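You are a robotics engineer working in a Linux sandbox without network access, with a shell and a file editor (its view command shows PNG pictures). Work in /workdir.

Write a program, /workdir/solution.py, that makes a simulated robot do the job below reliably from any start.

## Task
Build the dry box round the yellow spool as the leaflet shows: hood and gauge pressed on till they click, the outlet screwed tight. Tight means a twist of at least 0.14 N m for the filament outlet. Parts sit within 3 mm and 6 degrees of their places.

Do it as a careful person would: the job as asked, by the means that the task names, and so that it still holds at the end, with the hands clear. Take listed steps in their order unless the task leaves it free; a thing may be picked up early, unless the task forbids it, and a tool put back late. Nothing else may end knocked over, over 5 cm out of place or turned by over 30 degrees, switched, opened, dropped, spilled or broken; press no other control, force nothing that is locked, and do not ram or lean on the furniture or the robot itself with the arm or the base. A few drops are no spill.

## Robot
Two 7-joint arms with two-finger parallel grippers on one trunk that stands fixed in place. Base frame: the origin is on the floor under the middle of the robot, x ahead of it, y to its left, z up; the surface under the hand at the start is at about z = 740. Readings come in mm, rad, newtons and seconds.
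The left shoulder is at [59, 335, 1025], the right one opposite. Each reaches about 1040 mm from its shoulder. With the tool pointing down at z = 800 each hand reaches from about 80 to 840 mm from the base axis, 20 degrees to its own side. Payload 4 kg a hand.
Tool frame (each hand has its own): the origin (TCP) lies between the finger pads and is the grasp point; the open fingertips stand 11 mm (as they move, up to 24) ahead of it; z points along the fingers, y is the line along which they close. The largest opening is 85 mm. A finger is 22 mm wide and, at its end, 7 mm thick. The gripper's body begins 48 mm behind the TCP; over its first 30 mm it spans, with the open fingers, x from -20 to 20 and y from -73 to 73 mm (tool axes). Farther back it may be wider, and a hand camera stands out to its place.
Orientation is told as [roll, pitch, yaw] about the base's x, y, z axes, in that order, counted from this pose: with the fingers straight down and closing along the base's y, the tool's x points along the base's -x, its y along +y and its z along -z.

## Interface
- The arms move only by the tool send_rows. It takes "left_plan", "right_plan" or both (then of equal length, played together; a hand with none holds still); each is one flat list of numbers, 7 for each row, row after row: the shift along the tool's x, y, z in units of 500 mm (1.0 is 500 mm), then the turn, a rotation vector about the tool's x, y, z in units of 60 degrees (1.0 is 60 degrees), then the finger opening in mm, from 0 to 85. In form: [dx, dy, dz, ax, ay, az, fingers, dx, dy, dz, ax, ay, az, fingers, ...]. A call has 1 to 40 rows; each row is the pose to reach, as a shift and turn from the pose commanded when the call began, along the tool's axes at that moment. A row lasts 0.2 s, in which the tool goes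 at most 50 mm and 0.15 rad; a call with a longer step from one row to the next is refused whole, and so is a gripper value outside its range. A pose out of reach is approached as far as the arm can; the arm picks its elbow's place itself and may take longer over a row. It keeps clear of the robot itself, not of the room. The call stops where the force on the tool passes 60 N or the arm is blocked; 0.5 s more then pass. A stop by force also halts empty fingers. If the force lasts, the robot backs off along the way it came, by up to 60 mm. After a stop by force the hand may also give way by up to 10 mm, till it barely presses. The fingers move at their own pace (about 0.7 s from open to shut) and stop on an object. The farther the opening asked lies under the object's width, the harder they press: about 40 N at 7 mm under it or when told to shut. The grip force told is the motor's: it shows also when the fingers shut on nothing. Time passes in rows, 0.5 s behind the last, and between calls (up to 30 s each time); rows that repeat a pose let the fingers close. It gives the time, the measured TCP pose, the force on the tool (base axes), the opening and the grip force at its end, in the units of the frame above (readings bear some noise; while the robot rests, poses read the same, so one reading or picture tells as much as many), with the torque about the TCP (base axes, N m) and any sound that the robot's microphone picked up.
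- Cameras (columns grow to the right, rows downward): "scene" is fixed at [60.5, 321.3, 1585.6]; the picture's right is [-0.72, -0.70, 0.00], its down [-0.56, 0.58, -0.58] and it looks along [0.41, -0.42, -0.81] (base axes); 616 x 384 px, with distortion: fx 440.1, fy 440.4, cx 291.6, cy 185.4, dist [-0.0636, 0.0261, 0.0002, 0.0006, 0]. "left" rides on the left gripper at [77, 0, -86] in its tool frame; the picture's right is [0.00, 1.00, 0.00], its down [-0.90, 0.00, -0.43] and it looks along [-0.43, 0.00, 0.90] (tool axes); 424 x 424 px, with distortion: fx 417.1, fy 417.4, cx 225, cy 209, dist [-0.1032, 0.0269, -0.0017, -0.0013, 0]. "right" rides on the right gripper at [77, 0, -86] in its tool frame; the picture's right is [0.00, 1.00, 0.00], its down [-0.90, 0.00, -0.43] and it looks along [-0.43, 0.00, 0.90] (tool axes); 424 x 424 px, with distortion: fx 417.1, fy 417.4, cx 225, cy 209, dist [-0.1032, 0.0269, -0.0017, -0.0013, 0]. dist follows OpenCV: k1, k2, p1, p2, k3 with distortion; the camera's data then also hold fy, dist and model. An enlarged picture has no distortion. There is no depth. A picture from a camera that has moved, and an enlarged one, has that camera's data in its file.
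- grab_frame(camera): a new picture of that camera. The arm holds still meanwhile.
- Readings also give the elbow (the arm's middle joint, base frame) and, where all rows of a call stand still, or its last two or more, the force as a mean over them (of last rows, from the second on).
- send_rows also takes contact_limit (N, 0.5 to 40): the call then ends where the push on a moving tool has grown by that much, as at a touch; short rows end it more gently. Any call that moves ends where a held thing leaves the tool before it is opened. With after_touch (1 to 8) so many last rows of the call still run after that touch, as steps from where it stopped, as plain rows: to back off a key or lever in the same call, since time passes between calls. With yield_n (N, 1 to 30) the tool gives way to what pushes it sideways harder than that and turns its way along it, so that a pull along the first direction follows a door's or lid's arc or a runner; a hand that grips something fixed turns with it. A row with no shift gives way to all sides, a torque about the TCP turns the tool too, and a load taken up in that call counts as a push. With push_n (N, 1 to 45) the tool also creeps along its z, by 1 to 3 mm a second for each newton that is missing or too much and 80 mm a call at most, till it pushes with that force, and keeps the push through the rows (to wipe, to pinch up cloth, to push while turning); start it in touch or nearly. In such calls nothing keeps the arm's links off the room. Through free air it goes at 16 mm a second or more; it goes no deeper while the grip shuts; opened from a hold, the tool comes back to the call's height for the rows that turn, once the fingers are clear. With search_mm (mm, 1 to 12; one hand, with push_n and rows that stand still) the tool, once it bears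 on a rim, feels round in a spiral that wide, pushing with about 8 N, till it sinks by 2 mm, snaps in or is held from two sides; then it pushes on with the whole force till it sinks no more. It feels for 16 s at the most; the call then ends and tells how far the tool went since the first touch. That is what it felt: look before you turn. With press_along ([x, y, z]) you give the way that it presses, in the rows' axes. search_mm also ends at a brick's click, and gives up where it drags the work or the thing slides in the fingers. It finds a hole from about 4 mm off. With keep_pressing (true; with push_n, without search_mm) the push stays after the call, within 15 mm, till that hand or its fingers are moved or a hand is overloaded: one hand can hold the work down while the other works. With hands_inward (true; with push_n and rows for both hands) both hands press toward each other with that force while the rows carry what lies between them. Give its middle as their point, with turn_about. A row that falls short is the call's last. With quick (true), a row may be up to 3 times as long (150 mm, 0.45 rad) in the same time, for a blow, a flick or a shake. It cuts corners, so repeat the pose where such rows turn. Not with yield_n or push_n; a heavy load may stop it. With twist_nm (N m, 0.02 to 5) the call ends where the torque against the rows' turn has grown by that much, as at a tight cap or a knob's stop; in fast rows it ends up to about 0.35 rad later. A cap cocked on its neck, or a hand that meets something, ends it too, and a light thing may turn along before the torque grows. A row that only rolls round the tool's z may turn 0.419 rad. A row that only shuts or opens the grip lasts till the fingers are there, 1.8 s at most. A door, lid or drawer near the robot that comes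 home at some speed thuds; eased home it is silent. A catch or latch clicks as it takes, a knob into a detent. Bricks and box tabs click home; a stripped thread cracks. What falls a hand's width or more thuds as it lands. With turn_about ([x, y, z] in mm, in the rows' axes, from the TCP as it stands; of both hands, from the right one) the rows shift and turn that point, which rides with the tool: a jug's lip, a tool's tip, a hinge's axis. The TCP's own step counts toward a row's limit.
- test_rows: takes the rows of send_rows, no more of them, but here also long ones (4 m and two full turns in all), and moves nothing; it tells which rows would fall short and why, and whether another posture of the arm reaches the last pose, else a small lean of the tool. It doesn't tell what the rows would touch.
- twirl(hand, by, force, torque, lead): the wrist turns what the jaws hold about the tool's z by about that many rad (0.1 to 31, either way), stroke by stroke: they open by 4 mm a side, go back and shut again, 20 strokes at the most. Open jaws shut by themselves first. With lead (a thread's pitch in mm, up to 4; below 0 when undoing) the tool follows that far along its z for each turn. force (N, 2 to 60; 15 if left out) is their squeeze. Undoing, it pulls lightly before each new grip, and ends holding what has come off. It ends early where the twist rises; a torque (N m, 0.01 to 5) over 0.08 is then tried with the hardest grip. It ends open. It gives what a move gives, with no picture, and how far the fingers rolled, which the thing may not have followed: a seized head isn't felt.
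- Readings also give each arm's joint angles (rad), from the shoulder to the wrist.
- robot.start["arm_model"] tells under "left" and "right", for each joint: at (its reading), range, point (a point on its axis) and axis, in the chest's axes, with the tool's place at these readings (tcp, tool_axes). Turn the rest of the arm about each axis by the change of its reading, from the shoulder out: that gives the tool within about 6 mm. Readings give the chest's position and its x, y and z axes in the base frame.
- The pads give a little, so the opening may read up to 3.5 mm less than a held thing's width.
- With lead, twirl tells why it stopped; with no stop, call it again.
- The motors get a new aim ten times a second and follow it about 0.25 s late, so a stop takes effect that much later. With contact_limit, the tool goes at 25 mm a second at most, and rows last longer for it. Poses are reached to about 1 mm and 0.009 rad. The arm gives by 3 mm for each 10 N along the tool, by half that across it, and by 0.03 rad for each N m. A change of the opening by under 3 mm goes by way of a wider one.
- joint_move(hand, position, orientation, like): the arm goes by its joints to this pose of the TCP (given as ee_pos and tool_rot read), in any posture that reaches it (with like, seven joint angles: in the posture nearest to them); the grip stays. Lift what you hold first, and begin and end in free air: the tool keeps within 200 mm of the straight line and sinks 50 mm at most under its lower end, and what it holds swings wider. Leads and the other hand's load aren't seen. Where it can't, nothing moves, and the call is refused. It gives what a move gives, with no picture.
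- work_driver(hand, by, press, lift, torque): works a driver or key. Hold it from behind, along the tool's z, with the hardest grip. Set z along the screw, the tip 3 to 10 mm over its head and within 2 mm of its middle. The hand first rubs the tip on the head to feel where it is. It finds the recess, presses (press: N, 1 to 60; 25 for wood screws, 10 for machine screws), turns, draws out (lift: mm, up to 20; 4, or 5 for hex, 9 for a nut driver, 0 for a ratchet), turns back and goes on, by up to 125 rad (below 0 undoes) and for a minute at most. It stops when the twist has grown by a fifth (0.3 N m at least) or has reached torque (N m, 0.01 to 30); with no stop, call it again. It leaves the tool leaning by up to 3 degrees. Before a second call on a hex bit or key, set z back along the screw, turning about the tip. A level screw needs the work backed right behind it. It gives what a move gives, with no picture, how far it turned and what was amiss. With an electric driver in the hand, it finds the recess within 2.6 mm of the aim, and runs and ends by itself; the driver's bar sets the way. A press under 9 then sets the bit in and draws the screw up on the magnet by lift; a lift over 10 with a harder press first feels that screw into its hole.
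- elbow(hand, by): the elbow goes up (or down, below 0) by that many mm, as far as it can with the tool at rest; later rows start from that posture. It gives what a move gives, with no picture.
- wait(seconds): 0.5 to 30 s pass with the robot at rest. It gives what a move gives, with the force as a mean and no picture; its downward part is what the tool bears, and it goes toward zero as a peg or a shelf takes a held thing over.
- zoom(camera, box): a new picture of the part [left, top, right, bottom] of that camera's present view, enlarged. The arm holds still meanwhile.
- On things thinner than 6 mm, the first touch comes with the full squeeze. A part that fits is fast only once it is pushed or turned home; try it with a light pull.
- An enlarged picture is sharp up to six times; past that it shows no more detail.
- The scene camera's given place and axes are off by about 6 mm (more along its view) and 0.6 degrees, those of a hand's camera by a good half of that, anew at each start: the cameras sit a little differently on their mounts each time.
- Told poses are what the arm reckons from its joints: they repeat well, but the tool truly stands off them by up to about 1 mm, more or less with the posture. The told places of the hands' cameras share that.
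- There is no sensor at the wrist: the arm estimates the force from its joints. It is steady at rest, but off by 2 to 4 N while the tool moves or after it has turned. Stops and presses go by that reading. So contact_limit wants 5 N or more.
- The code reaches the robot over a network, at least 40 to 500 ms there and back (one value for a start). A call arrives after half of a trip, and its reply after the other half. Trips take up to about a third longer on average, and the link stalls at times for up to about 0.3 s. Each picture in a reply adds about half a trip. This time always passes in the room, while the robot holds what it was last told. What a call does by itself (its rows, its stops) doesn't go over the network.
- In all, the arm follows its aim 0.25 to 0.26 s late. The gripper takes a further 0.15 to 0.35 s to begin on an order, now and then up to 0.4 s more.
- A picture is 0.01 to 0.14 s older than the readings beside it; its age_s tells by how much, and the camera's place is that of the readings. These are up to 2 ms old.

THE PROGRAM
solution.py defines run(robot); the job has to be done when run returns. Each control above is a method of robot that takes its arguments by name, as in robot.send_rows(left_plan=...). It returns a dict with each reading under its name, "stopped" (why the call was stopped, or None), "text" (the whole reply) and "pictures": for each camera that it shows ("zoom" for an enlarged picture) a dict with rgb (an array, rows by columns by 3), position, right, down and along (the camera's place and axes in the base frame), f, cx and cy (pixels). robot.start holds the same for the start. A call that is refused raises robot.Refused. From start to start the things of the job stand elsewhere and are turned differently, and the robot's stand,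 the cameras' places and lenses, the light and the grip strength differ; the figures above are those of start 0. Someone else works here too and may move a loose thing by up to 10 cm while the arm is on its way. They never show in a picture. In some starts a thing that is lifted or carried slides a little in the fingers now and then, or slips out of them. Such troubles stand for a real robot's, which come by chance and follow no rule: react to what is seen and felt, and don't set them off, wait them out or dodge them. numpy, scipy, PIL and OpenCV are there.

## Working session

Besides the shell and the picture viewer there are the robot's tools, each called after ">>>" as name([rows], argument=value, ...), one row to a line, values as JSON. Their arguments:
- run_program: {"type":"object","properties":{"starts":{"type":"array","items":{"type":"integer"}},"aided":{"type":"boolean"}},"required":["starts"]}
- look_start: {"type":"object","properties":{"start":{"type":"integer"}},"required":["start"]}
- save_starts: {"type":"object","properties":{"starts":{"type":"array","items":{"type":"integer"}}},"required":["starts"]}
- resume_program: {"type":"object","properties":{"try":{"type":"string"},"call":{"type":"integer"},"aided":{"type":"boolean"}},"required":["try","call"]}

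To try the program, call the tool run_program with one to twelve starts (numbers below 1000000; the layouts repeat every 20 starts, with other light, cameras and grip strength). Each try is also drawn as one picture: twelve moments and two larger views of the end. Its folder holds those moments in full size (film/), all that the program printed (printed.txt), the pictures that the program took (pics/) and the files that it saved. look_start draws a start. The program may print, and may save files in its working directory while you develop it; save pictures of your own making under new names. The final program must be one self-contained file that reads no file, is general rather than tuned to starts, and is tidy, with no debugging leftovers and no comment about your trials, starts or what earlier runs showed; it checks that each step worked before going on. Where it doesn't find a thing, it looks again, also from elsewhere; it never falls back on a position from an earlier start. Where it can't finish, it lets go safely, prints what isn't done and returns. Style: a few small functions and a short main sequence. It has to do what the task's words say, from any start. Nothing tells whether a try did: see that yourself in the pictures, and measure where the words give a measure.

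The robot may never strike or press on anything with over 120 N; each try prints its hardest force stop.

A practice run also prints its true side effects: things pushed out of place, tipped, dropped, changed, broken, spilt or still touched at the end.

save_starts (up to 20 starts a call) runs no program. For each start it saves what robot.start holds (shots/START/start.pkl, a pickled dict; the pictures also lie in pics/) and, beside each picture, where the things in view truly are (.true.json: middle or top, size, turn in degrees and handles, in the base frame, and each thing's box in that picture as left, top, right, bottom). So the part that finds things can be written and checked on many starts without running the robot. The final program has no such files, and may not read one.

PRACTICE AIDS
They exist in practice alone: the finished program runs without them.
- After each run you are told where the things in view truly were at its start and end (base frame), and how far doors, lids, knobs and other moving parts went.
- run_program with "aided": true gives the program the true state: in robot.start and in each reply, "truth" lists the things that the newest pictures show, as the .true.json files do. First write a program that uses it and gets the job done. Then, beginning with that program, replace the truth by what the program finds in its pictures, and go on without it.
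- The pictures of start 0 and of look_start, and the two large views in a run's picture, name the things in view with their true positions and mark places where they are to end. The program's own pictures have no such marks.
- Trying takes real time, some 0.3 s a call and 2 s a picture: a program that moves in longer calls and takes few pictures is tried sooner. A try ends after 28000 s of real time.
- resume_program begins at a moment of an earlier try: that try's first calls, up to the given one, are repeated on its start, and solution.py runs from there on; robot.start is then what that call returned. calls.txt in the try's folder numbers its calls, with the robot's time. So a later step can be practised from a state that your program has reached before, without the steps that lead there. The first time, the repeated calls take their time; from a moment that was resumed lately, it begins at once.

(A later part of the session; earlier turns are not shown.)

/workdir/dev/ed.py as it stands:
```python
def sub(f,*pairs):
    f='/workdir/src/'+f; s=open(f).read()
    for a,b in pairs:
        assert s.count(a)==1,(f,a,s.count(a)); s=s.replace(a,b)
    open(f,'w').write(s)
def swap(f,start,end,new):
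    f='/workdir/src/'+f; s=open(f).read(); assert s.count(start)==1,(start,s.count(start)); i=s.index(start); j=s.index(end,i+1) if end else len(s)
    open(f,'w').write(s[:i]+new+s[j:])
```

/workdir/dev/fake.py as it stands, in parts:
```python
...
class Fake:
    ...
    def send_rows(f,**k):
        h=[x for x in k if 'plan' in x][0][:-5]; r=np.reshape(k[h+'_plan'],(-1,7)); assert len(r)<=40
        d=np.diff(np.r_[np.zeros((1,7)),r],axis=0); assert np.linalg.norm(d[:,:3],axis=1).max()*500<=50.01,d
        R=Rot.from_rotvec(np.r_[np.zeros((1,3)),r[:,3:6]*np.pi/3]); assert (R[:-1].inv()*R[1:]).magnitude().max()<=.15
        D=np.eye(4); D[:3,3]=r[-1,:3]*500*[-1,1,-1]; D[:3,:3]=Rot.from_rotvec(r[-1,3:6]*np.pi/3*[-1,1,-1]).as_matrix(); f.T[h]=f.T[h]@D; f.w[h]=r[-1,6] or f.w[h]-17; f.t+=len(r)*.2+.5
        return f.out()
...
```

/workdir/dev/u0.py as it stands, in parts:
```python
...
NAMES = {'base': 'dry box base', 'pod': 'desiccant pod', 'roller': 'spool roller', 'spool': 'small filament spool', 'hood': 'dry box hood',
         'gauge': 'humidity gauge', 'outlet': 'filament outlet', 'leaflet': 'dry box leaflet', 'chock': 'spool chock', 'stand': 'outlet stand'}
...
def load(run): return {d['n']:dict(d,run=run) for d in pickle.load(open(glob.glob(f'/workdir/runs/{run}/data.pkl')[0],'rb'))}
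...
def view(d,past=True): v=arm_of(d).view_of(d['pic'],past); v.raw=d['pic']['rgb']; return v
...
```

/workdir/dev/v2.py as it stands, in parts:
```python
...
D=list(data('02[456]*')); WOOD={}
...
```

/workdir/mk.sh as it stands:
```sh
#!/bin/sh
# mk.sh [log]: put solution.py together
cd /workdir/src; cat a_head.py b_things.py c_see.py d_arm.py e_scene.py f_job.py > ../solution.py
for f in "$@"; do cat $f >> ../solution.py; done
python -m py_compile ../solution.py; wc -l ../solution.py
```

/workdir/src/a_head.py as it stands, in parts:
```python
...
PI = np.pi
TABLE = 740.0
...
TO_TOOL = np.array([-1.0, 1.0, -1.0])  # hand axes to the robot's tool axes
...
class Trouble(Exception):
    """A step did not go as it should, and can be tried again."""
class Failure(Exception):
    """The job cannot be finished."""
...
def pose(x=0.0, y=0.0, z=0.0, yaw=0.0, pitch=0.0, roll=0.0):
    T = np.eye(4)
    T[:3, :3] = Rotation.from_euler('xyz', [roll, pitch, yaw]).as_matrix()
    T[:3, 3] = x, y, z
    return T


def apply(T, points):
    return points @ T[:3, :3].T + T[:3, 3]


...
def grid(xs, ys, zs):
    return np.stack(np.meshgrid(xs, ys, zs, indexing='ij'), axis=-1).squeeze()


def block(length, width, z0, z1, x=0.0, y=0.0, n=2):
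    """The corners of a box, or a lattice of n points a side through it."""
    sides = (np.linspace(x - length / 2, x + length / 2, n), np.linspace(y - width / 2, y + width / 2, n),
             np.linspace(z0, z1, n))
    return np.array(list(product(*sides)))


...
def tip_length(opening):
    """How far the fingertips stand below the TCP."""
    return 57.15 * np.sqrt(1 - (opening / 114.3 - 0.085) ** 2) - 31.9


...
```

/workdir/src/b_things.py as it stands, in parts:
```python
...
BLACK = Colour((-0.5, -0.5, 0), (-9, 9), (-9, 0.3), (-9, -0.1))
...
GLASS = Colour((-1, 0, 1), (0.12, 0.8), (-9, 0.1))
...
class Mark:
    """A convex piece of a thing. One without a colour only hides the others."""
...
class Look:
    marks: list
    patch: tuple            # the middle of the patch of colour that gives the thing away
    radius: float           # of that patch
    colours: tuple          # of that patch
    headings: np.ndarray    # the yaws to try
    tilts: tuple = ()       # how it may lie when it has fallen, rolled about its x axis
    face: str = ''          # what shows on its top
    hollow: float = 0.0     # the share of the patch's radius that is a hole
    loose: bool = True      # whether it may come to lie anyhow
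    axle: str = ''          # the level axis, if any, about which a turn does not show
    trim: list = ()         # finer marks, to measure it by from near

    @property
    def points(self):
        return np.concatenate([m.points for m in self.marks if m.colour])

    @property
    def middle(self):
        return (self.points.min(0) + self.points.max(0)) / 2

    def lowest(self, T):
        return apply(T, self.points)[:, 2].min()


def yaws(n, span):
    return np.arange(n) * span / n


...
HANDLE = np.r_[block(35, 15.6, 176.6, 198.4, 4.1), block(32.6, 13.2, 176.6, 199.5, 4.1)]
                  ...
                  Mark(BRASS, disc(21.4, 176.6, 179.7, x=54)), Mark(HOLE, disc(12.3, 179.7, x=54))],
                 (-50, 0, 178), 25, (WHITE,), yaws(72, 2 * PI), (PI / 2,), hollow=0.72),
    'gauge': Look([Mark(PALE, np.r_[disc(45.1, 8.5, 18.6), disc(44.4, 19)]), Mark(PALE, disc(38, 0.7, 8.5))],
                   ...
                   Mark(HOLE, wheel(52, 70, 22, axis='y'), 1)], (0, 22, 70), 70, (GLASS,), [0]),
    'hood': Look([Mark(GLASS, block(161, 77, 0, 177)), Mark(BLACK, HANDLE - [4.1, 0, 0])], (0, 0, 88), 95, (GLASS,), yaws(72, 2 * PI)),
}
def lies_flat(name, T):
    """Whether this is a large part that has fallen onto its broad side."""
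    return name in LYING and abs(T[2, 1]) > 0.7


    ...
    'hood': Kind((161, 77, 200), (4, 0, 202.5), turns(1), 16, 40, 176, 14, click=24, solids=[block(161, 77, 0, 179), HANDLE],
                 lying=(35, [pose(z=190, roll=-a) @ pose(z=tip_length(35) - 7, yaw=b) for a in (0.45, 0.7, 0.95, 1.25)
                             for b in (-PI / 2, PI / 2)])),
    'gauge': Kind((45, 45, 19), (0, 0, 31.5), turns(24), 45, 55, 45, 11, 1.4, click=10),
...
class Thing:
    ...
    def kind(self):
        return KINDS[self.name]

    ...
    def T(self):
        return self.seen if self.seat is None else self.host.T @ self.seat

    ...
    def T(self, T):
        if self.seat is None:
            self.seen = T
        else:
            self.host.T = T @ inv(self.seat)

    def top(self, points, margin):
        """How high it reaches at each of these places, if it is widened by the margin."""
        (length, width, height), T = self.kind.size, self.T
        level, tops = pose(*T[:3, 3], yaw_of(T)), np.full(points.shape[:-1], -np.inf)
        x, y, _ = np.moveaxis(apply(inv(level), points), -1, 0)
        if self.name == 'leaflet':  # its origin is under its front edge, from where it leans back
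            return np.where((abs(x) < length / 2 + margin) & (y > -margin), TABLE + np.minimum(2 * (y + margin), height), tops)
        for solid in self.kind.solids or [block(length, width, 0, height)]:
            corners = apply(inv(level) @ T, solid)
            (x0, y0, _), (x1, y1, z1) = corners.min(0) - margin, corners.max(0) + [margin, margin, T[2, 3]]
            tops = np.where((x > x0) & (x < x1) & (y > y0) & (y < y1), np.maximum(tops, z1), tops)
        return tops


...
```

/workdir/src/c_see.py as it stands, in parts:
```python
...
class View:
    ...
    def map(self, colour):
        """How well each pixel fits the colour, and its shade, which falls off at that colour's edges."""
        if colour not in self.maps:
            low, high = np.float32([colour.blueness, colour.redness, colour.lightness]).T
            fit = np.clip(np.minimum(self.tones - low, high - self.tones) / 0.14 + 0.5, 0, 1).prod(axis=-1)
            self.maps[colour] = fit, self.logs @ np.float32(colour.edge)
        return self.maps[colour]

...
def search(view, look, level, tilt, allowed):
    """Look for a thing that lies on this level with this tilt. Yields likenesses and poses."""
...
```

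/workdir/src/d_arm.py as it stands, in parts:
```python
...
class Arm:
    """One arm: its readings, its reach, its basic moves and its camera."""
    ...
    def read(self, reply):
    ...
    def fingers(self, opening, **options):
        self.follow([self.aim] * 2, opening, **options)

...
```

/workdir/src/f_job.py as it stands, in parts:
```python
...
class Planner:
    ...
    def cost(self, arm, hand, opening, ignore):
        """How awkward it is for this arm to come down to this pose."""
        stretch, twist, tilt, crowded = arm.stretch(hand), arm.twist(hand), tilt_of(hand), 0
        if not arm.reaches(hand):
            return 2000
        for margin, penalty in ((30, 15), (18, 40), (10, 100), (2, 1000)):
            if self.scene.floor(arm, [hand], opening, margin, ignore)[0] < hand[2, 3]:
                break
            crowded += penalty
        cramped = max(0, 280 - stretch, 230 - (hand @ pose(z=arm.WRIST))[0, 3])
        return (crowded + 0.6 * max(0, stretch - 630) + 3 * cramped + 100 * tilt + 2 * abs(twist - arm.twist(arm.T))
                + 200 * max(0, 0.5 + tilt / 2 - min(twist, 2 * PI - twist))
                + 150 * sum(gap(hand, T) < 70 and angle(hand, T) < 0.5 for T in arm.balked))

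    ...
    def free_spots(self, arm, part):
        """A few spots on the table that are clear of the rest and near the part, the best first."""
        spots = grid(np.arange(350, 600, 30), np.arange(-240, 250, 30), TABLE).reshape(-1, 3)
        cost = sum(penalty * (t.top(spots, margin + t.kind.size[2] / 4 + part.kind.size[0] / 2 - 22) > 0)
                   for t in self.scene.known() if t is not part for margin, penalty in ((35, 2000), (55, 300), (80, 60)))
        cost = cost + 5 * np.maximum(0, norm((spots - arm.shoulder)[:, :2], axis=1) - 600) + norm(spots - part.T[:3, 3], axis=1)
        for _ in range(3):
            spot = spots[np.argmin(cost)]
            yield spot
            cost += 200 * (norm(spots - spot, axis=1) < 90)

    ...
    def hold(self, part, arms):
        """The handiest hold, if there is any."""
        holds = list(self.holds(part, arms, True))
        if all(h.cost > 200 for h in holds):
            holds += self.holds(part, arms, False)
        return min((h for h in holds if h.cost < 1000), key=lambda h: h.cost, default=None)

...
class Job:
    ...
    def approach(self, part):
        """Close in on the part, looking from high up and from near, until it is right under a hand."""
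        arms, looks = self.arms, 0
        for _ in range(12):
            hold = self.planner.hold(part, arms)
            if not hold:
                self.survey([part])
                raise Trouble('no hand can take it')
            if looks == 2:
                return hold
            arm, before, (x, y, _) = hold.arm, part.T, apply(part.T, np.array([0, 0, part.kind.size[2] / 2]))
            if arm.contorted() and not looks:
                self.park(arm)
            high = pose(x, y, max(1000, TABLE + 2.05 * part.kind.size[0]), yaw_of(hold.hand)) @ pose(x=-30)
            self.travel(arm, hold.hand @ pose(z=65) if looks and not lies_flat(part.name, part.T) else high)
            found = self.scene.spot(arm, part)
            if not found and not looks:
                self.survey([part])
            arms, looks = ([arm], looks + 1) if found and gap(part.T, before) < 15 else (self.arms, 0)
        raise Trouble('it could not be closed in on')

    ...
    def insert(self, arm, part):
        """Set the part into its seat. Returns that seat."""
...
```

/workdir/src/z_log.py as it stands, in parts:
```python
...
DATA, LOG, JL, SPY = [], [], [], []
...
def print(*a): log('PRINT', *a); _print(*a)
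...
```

```bash
cd /workdir; python - <<'E'
import sys; sys.path.insert(0,'dev')
from ed import *
sub('b_things.py',
("""yaws(72, 2 * PI), (PI / 2,), hollow=0.72),""","""yaws(72, 2 * PI), (PI / 2, -PI / 2), hollow=0.72),"""),
("(0, 0, 88), 95, (GLASS,), yaws(72, 2 * PI))","(0, 0, 88), 95, (GLASS,), yaws(36, PI))"),
("""[pose(z=190, roll=-a) @ pose(z=tip_length(35) - 7, yaw=b) for a in (0.45, 0.7, 0.95, 1.25)
                             for b in (-PI / 2, PI / 2)]""","""[pose(z=190, roll=s * a) @ pose(z=tip_length(35) - 7, yaw=b * PI / 2)
                             for a, b, s in product((0.5, 0.75, 1, 1.25), (-1, 1), (-1, 1))]"""),
)
sub('f_job.py',
("margin + t.kind.size[2] / 4 + part.kind.size[0] / 2 - 22)","margin + max(0, t.kind.size[2] - height) / 4 + length / 2 - 20)"),
("""        spots = grid(np.arange(350, 600, 30), np.arange(-240, 250, 30), TABLE).reshape(-1, 3)
""","""        spots, (length, _, height) = grid(np.arange(350, 600, 30), np.arange(-240, 250, 30), TABLE).reshape(-1, 3), part.kind.size
        if lies_flat(part.name, part.T):
            spots = np.r_[spots, [[*part.middle[:2], TABLE]]]
"""),
("norm(spots - part.T[:3, 3], axis=1)","norm(spots - part.middle, axis=1)"),
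("(x, y, _) = hold.arm, part.T, apply(part.T, np.array([0, 0, part.kind.size[2] / 2]))","(x, y, _) = hold.arm, part.T, part.middle"),
("+ 100 * tilt +","+ 40 * tilt * (2 + tilt) +"),
)
sub('b_things.py',("""    def top(self, points, margin):""","""    @property
    def middle(self):
        return (self.T @ pose(z=self.kind.size[2] / 2))[:3, 3]

    def top(self, points, margin):"""))
E
cd dev; python y23.py; ls ../runs/047_start85/pics | head -8; cat ../runs/047_start85/pics/000_left.json | head -c 600; sed -n 218,227p ../runs/047_start85/calls.txt
```

```text
048_start87 285 left False hand [ 426. -114.  790.] z [ 0.01 -0.16  0.99] tw 1.1 | place 226 [ 380. -180.  740.] tilt 0.00 hand [ 413. -156.  843.] z [0. 1. 0.] tw 1.7
   3.1 s
048_start88 295 left False hand [571. 199. 800.] z [-0.2  -0.18  0.96] tw 1.3 | place 225 [440. 180. 740.] tilt 0.00 hand [412. 224. 810.] z [ 0.5   0.87 -0.  ] tw 1.3
   3.0 s
048_start92 274 left False hand [523. 136. 790.] z [0.03 0.02 1.  ] tw 1.4 | place 226 [410. 240. 740.] tilt 0.00 hand [363. 264. 810.] z [-0.  1. -0.] tw 1.8
   3.0 s
048_start93 288 left False hand [484.  88. 803.] z [-0.19  0.01  0.98] tw 0.9 | place 225 [380. 210. 740.] tilt 0.00 hand [397. 248. 843.] z [-0.5   0.87  0.  ] tw 1.5
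   3.1 s
046_start65 252 right False hand [ 625. -395.  794.] z [-0.   -0.54  0.84] tw 4.8 | place 128 [ 590. -240.  740.] tilt 0.00 hand [ 590. -254.  939.] z [-0.   -0.84  0.54] tw 1.4
   0.2 s
046_start61 none
   0.0 s
046_start62 251 right False hand [ 557. -442.  796.] z [-0.51  0.2   0.84] tw 3.1 | place 121 [ 651.88 -472.4   740.  ] tilt 0.00 hand [ 652. -458.  939.] z [0.   0.84 0.54] tw 4.9
   0.2 s
034_start1 246 right False hand [ 496. -199.  807.] z [ 0.43 -0.27  0.86] tw 2.4 | place 120 [ 500. -240.  740.] tilt 0.00 hand [ 507. -252.  939.] z [ 0.42 -0.73  0.54] tw 5.1
   0.2 s
047_start85 253 right False hand [ 625. -406.  794.] z [ 0.01 -0.55  0.84] tw 4.8 | place 128 [ 590. -240.  740.] tilt 0.00 hand [ 590. -254.  939.] z [-0.   -0.84  0.54] tw 1.4
   0.2 s
036_start4 252 right False hand [325.   3. 795.] z [-0.24  0.21  0.95] tw 4.7 | place 163 [ 470. -240.  740.] tilt 0.00 hand [ 478. -254.  935.] z [ 0.47 -0.82  0.32] tw 5.1
   0.3 s
000_left.json
000_left.png
000_right.json
000_right.png
000_scene.json
000_scene.png
006_zoom.json
006_zoom.png
{"position": [398.0, 265.0, 1119.7], "right": [-0.0002, 1.0, 0.0007], "down": [0.9029, -0.0, 0.4298], "along": [0.4298, 0.0007, -0.9029], "f": 417.1, "cx": 225.0, "cy": 209.0, "fy": 417.4, "dist": [-0.1032, 0.0269, -0.0017, -0.0013, 0], "model": "radial", "age_s": 0.03}218 419.1 s zoom
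219 423.5 s send_rows
220 424.7 s send_rows
221 426.4 s send_rows
222 428.2 s send_rows
223 430.0 s send_rows
224 431.6 s send_rows
225 432.0 s zoom
226 432.6 s zoom
227 442.2 s send_rows
```

```bash
cd /workdir/dev; cat > y24.py <<'E'
from u0 import *
import u0
U={'046_start61':(1,0),'046_start62':(-1,.3),'046_start65':(0,-1),'047_start85':(0,-1),'036_start4':(-.75,.66),'034_start1':(-.9,.45)}
V=[(r,n,load(r)[n]) for r,ns in (('046_start61',(179,181)),('046_start62',(180,)),('046_start65',(192,194)),('047_start85',(226,230)),('036_start4',(178,180,182,185)),('034_start1',(333,336,338,341))) for n in ns]
body=Mark(GLASS, block(161, 77, 0, 177))
for tag,look in (('sym,1',Look([body,Mark(BLACK,HANDLE-[4.1,0,0],1)],(0,0,88),95,(GLASS,),yaws(36,PI))),('true,1',Look([body,Mark(BLACK,HANDLE,1)],(0,0,88),95,(GLASS,),yaws(72,2*PI)))):
    print(tag)
    for r,n,d in V:
        v=view(d); tr=[t for t in d['truth'] if t['name']==NAMES['hood']][0]; o=[]
        for tilt in (PI/2,-PI/2):
            for a,T in search(v,look,TABLE,tilt,lambda p:norm(p-tr['centre'])<120):
                o.append((round(float(a),2),round(float(T[:2,2]@U[r]),1),round(norm(apply(T,np.array([0,0,100]))-tr['centre']))))
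        print('  ',r,n,sorted(o,reverse=True))
E
python y24.py
```

```text
sym,1
   046_start61 179 [(0.7, 1.0, 4), (0.63, -1.0, 25)]
   046_start61 181 [(0.6, 1.0, 6), (0.5, -1.0, 35)]
   046_start62 180 [(0.67, 1.0, 3), (0.47, -1.0, 20)]
   046_start65 192 [(0.52, 1.0, 5)]
   046_start65 194 [(0.71, 1.0, 1), (0.71, 1.0, 1)]
   047_start85 226 [(0.76, 1.0, 2), (0.66, -1.0, 25)]
   047_start85 230 [(0.75, 1.0, 4), (0.67, -1.0, 25)]
   036_start4 178 [(0.68, 1.0, 2), (0.62, -1.0, 30)]
   036_start4 180 [(0.77, 1.0, 2), (0.67, -1.0, 25)]
   036_start4 182 [(0.66, 1.0, 2), (0.64, -1.0, 25)]
   036_start4 185 [(0.81, 1.0, 2), (0.71, -1.0, 23)]
   034_start1 333 [(0.51, 1.0, 2), (0.44, 0.1, 24)]
   034_start1 336 [(0.72, 1.0, 1), (0.54, -1.0, 24)]
   034_start1 338 [(0.83, 1.0, 3), (0.76, -1.0, 23)]
   034_start1 341 [(0.63, 1.0, 2), (0.44, -1.0, 23)]
true,1
   046_start61 179 [(0.74, 1.0, 3), (0.69, 1.0, 4)]
   046_start61 181 [(0.63, 1.0, 7), (0.59, 1.0, 7)]
   046_start62 180 [(0.68, 1.0, 4), (0.58, 1.0, 4)]
   046_start65 192 []
   046_start65 194 [(0.77, 1.0, 4), (0.74, 1.0, 2)]
   047_start85 226 [(0.76, 1.0, 2), (0.76, 1.0, 2)]
   047_start85 230 [(0.77, 1.0, 4), (0.73, 1.0, 4)]
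   036_start4 178 [(0.68, 1.0, 2), (0.68, 1.0, 2)]
   036_start4 180 [(0.83, 1.0, 3), (0.77, 1.0, 2)]
   036_start4 182 [(0.67, 1.0, 2), (0.67, 1.0, 1)]
   036_start4 185 [(0.88, 1.0, 2), (0.8, 1.0, 2)]
   034_start1 333 [(0.51, 1.0, 2), (0.51, 1.0, 2)]
   034_start1 336 [(0.7, 1.0, 1), (0.69, 1.0, 4)]
   034_start1 338 [(0.9, 1.0, 2), (0.82, 1.0, 2)]
   034_start1 341 [(0.68, 1.0, 3), (0.55, 1.0, 2)]
```

```bash
cd /workdir; python - <<'E'
import sys; sys.path.insert(0,'dev')
from ed import *
sub('b_things.py',
("Mark(BLACK, HANDLE - [4.1, 0, 0])], (0, 0, 88), 95, (GLASS,), yaws(36, PI))","Mark(BLACK, HANDLE, 1)], (0, 0, 88), 95, (GLASS,), yaws(72, 2 * PI))"),
("[pose(z=190, roll=s * a)","[pose(2, 0, 190, roll=s * a)"))
E
cat > dev/mkres.py <<'E'
"""mkres.py RUN CALL [stop_after]: write src/z_resume.py that restores what the program knew at that call"""
from u0 import *
import json
run,call=sys.argv[1],int(sys.argv[2]); D=load(run); n=min((k for k in D if k>=call),default=max(D)); d=D[n]
L=lambda a:None if a is None else np.round(a,5).tolist()
cams={}
for k in sorted(D): cams[D[k]['hand']]=(L(D[k]['mount']),L(D[k]['wood']))
lens={h:{k:json.load(open(f'/workdir/runs/{run}/pics/000_{h}.json'))[k] for k in ('f','cx','cy')} for h in ('left','right')} if os.path.exists(f'/workdir/runs/{run}/pics/000_left.json') else None
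things=[(a,L(T),L(s)) for a,T,s in d['things']]
stop=sys.argv[3] if len(sys.argv)>3 else ''
open('/workdir/src/z_resume.py','w').write(f'''

# ================================================================ development: resume
def get_ready(self):
    s = self.scene; pool = [s.base, *s.parts, s.leaflet, s.chock, s.stand]
    for n, T, seat in {things}:
        t = next(t for t in pool if t.name == n); pool.remove(t); t.seen, t.seat = np.array(T), seat and np.array(seat)
        if seat: t.seat = min(t.seats, key=lambda q: norm(q - t.seat))
    self.robot.start = dict(self.robot.start, pictures={lens})
    for a in self.arms:
        a.mount, a.wood = map(np.array, {cams}[a.name]); a.opening = 85 if a.width > 83 else 0
    self.fitter = self.arms[0]
Job.get_ready = get_ready
_build = Job.build
def build(self, part):
    _build(self, part)
    if part.name == {stop!r}: raise Failure('stopped on purpose')
Job.build = build
''')
print(n,[(a,None if T is None else np.round(np.array(T)[:3,3]).tolist(),s is not None) for a,T,s in things])
E
cd dev; python mkres.py 047_start85 224 hood; cd ..; ./mk.sh z_log.py z_resume.py
```

```text
225 [('base', [588.0, -30.0, 740.0], False), ('pod', [588.0, -30.0, 750.0], True), ('roller', [581.0, -71.0, 761.0], True), ('roller', [594.0, 12.0, 761.0], True), ('spool', [588.0, -30.0, 772.0], True), ('hood', [618.0, -173.0, 740.0], False), ('gauge', [362.0, -269.0, 740.0], False), ('outlet', [434.0, -299.0, 740.0], False), ('leaflet', [705.0, 10.0, 740.0], False), ('chock', [577.0, 247.0, 740.0], False), ('stand', [324.0, -32.0, 740.0], False)]
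1348 ../solution.py
```

>>> resume_program(try="047_start85", call=224, aided=true)

```text
start 85: the program ran to its end; ended at 561 s after 53 calls; force stops 0; side effects: none; picture: runs/049_start85/film.png
truly, at the start (base frame, mm): dry box base middle [588.0, -30.0, 760.0], turned 81.0 degrees; spool roller middle [355.0, 73.0, 753.0], turned -125.0 degrees; spool roller middle [469.0, 128.0, 753.0], turned -65.0 degrees; desiccant pod middle [451.0, 36.0, 749.0], turned -152.0 degrees; small filament spool middle [578.0, 247.0, 817.0], turned -30.0 degrees; dry box hood middle [640.0, -320.0, 840.0], turned 114.0 degrees; humidity gauge middle [362.0, -270.0, 749.0], turned 61.0 degrees; filament outlet middle [434.0, -300.0, 754.0], turned 166.0 degrees; spool chock middle [578.0, 247.0, 753.0], turned -30.0 degrees; red motor lead middle [449.0, -450.0, 743.0]; outlet stand middle [325.0, -30.0, 747.0], turned -90.0 degrees; red plug middle [325.0, -424.0, 746.0], turned 90.0 degrees; red plug middle [325.0, -476.0, 746.0], turned 90.0 degrees; dry box leaflet middle [800.0, 41.0, 873.0], turned -82.0 degrees
truly, at the end (base frame, mm): dry box base middle [588.0, -29.0, 760.0], turned 81.0 degrees; spool roller middle [595.0, 12.0, 774.0], turned 81.0 degrees; desiccant pod middle [588.0, -29.0, 759.0], turned -119.0 degrees; small filament spool middle [588.0, -30.0, 842.0], turned -99.0 degrees; dry box hood middle [588.0, -29.0, 850.0], turned -99.0 degrees; humidity gauge middle [362.0, -270.0, 749.0], turned 61.0 degrees; filament outlet middle [434.0, -300.0, 754.0], turned 166.0 degrees; red plug middle [325.0, -476.0, 746.0], turned 90.0 degrees; green plug middle [361.0, -620.0, 746.0], turned 0.0 degrees; red motor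 lead middle [449.0, -450.0, 743.0]; red plug middle [325.0, -424.0, 746.0], turned 90.0 degrees; green plug middle [309.0, -620.0, 746.0], turned 0.0 degrees; stepper driver unit middle [460.0, -715.0, 757.0], turned -90.0 degrees; green motor lead middle [335.0, -744.0, 743.0]; motor test rig middle [560.0, -715.0, 776.0], turned -90.0 degrees
Not done: stopped on purpose. Still to fit: gauge, outlet
real 162 pics 14
```

```bash
cd /workdir; cut -c1-190 runs/049_start85/log.txt; cut -c1-170 runs/049_start85/joints.txt | sed -n 1,20p
```

```text
   2  432.9    examine hood 0.49 [ 651 -287  784] yaw 89 tilt 94 ERR [22.  21.4  6. ] 89.8 truetilt 90
   4  432.9    examine hood 0.70 [ 630 -307  780] yaw 180 tilt 90 ERR [0.7 1.1 1.8] 0.9 truetilt 90
   6  462.4    examine hood 0.85 [ 629 -308  779] yaw 179 tilt 90 ERR [-0.4  0.2  0.8] 0.2 truetilt 90
   8  467.2    examine hood 0.84 [ 629 -308  779] yaw 180 tilt 90 ERR [-0.3 -0.1  0.9] 0.7 truetilt 90
   8  467.2 PICK hood right [ 626. -407.  793.] twist 1.7 lean 0.57 cost 245 False
  14  482.4    grip 0.35 [ 160.4   -2.  -119.5] lean [  0.  -57.3] w 36.1  [0.2 1.9 0.5] -0.3 truetilt 90
  17  491.1    grip 0.20 [ 160.4   -2.  -119.5] lean [  0.  -57.3] w 36.1  [5.4 2.  9.3] 0.7 truetilt 6
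  21  497.0   LOWER hood False proud 3.4 F 11.19 lag [ 0.1 -0.2  5.1] stretch 516
  27  508.4    examine hood 0.92 [ 602 -256  840] yaw -150 tilt 0 ERR [-0. -0. -0.] -0.3 truetilt 0
  29  510.4    examine hood 0.94 [ 602 -256  840] yaw -150 tilt 0 ERR [ 0.1 -0.2 -0. ] -0.3 truetilt 0
  31  512.5    examine hood 0.95 [ 602 -256  840] yaw -150 tilt 0 ERR [-0.4 -0.4 -0. ] -0.3 truetilt 0
  31  512.5 PICK hood right [ 598. -258.  942.] twist 3.53 lean 0.0 cost 39 True
  36  520.8    grip 0.91 [  -3.5    0.  -202.7] lean [ 0.  -0.1] w 16.0  [-0.1 -0.6 -0.5] -0.5 truetilt 0
  38  527.2    grip 0.88 [  -3.2   -0.  -202.7] lean [-0.  -0.1] w 16.0  [-0.3 -0.9 -0.2] 0.3 truetilt 5
  39  527.2    track base True 0.38 [587 -29 760] yaw 81 tilt 0 ERR [-1.3 -0.8 -0. ] 0.1 truetilt 0
  42  536.3    grip 0.90 [  -3.1   -0.  -202.7] lean [-0.  -0.2] w 16.0  [-0.2 -0.6 -0.6] -0.0 truetilt 0
  48  546.3        send_rows ['heard: snap'] [587.1, -33.0, 958.8]
  48  546.3   LOWER hood True proud 6.1 F 3.39 lag [ 0.1 -0.8  2.3] stretch 652
  52  553.4 PRINT Not done: stopped on purpose. Still to fit: gauge, outlet
1 send_ r [ 649 -173 1070] [0.0, -0.0, 3.12] q [0.22, 0.81, -0.14, 0.56, 0.1, 1.78, -0.32] w 85.1 F [-0.2, 0.6, 0.5]
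5 send_ r [ 630 -337 1071] [-0.0, 0.0, 1.56] q [0.06, 0.65, 0.17, 0.86, -0.1, 1.64, -1.51] w 85.1 F [0.6, 0.3, 0.6]
7 send_ r [ 628 -338 1071] [-0.0, 0.0, 1.56] q [0.06, 0.64, 0.17, 0.87, -0.1, 1.63, -1.51] w 85.1 F [0.5, 1.0, 1.2]
9 send_ r [ 625 -441  847] [-0.01, -0.58, 1.57] q [-0.48, 0.99, -0.03, 1.08, -0.5, 1.37, -0.94] w 85.1 F [-0.1, 0.6, -0.8]
10 send_ r [ 625 -420  814] [-0.01, -0.57, 1.57] q [-0.45, 1.01, -0.03, 1.14, -0.52, 1.28, -0.92] w 52.1 F [-0.1, -0.2, -0.5]
11 send_ r [ 626 -407  792] [-0.01, -0.57, 1.57] q [-0.43, 1.03, -0.04, 1.18, -0.53, 1.22, -0.91] w 52.1 F [2.5, -0.4, 0.8]
12 send_ r [ 626 -408  793] [-0.01, -0.56, 1.57] q [-0.43, 1.03, -0.04, 1.18, -0.52, 1.22, -0.91] w 36.1 F [1.0, -1.5, 3.0]
13 send_ r [ 626 -408  809] [-0.0, -0.57, 1.56] q [-0.42, 1.01, -0.03, 1.17, -0.52, 1.25, -0.93] w 36.1 F [0.3, 0.6, -3.4]
15 send_ r [ 582 -229  962] [-0.01, 1.0, 2.08] q [1.04, 0.77, 0.59, 1.6, 0.7, 1.06, -2.05] w 36.1 F [3.3, -2.0, -0.3]
17 send_ r [ 582 -229  962] [-0.01, 1.0, 2.08] q [1.04, 0.78, 0.59, 1.6, 0.7, 1.06, -2.06] w 36.1 F [1.1, -1.0, -0.7]
18 send_ r [ 581 -229  945] [0.0, 1.0, 2.1] q [1.04, 0.8, 0.59, 1.62, 0.7, 1.02, -2.09] w 36.1 F [2.0, 0.2, -1.8]
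19 send_ r [ 581 -229  943] [-0.0, 1.0, 2.09] q [1.05, 0.81, 0.59, 1.62, 0.7, 1.02, -2.09] w 36.1 F [1.5, -0.9, 1.3]
20 send_ r [ 581 -229  943] [-0.0, 1.0, 2.09] q [1.04, 0.81, 0.59, 1.62, 0.7, 1.02, -2.09] w 36.1 F [2.1, -0.6, 5.2]
21 send_ r [ 581 -229  943] [-0.0, 1.0, 2.09] q [1.05, 0.81, 0.59, 1.62, 0.7, 1.02, -2.09] w 36.1 F [-0.4, -2.2, 11.4]
22 send_ r [ 582 -229  943] [-0.0, 1.0, 2.09] q [1.04, 0.81, 0.59, 1.62, 0.7, 1.02, -2.09] w 36.1 F [2.4, -2.0, 4.8]
23 send_ r [ 582 -229  943] [-0.0, 1.0, 2.09] q [1.04, 0.81, 0.59, 1.62, 0.7, 1.02, -2.09] w 48.4 F [1.8, -0.8, 2.4]
24 send_ r [ 562 -196  966] [0.01, 1.0, 2.1] q [1.1, 0.78, 0.57, 1.57, 0.67, 1.14, -2.06] w 48.4 F [1.9, -0.3, 1.8]
25 send_ r [ 562 -196 1001] [0.0, 1.0, 2.1] q [1.11, 0.73, 0.58, 1.53, 0.67, 1.2, -2.0] w 85.1 F [3.5, -0.9, 0.8]
26 send_ r [ 616 -225 1070] [0.0, 0.0, -2.62] q [0.18, 0.64, -0.02, 0.87, 0.02, 1.63, 0.33] w 85.1 F [1.4, 0.6, 1.4]
28 send_ r [ 628 -241 1070] [0.0, 0.0, -2.62] q [0.15, 0.67, -0.02, 0.82, 0.01, 1.65, 0.36] w 85.1 F [1.7, -0.6, 1.1]
```

View /workdir/runs/049_start85/film.png

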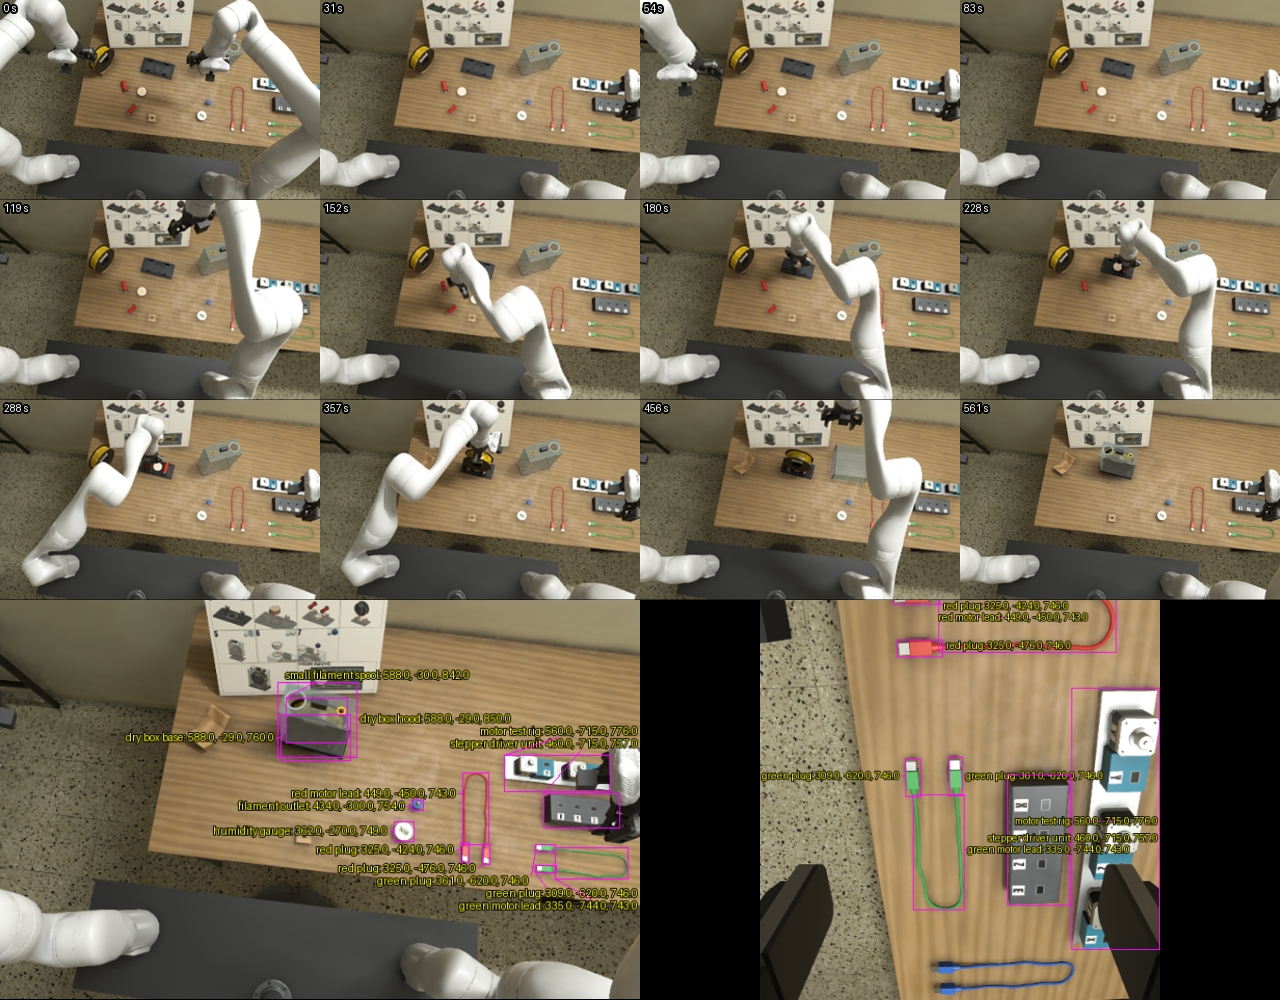

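```bash
cd /workdir; cat > src/z_drop.py <<'E'


# ================================================================ development: let parts fall on the way
WHAT = {'spool': (0.08, 0.45), 'hood': (0.45, 1.0)}
_follow, _line_up = Arm.follow, Job.line_up
DROP, ARMED = {}, []
def line_up(self, arm, part):
    if not DROP:
        rng = np.random.default_rng(int(self.robot.start['pictures']['scene']['rgb'].sum()))
        DROP.update({k: rng.uniform(*v) for k, v in WHAT.items()})
    if DROP.get(part.name): ARMED.append(DROP[part.name]); DROP[part.name] = 0
    return _line_up(self, arm, part)
def follow(self, poses, opening=None, pressing=False, **options):
    if not (ARMED and self.load):
        return _follow(self, poses, opening, pressing, **options)
    at = ARMED.pop(); k = max(1, int(at * (len(poses) - 3))); a = max(0, k - 25)
    if a: _follow(self, poses[:a])
    rows = []
    for i, T in enumerate([*poses[a:k + 4]]):
        D = inv(self.aim) @ T
        rows += [*(D[:3, 3] * TO_TOOL / 500), *(Rotation.from_matrix(D[:3, :3]).as_rotvec() * TO_TOOL / (PI / 3)), 0 if a + i < k - 1 else self.width + 3]
    self.read(self.robot.send_rows(**{f'{self.name}_plan': [float(v) for v in rows]})); self.aim = self.T
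    print('DROP', self.load.name, round(at, 2), self.T[:3, 3], 'call', SPY[0].n)
    self.fingers(0)
    raise Trouble('dropped')
Arm.follow, Job.line_up = follow, line_up
E
./mk.sh z_log.py z_drop.py
```

```text
1356 ../solution.py
```

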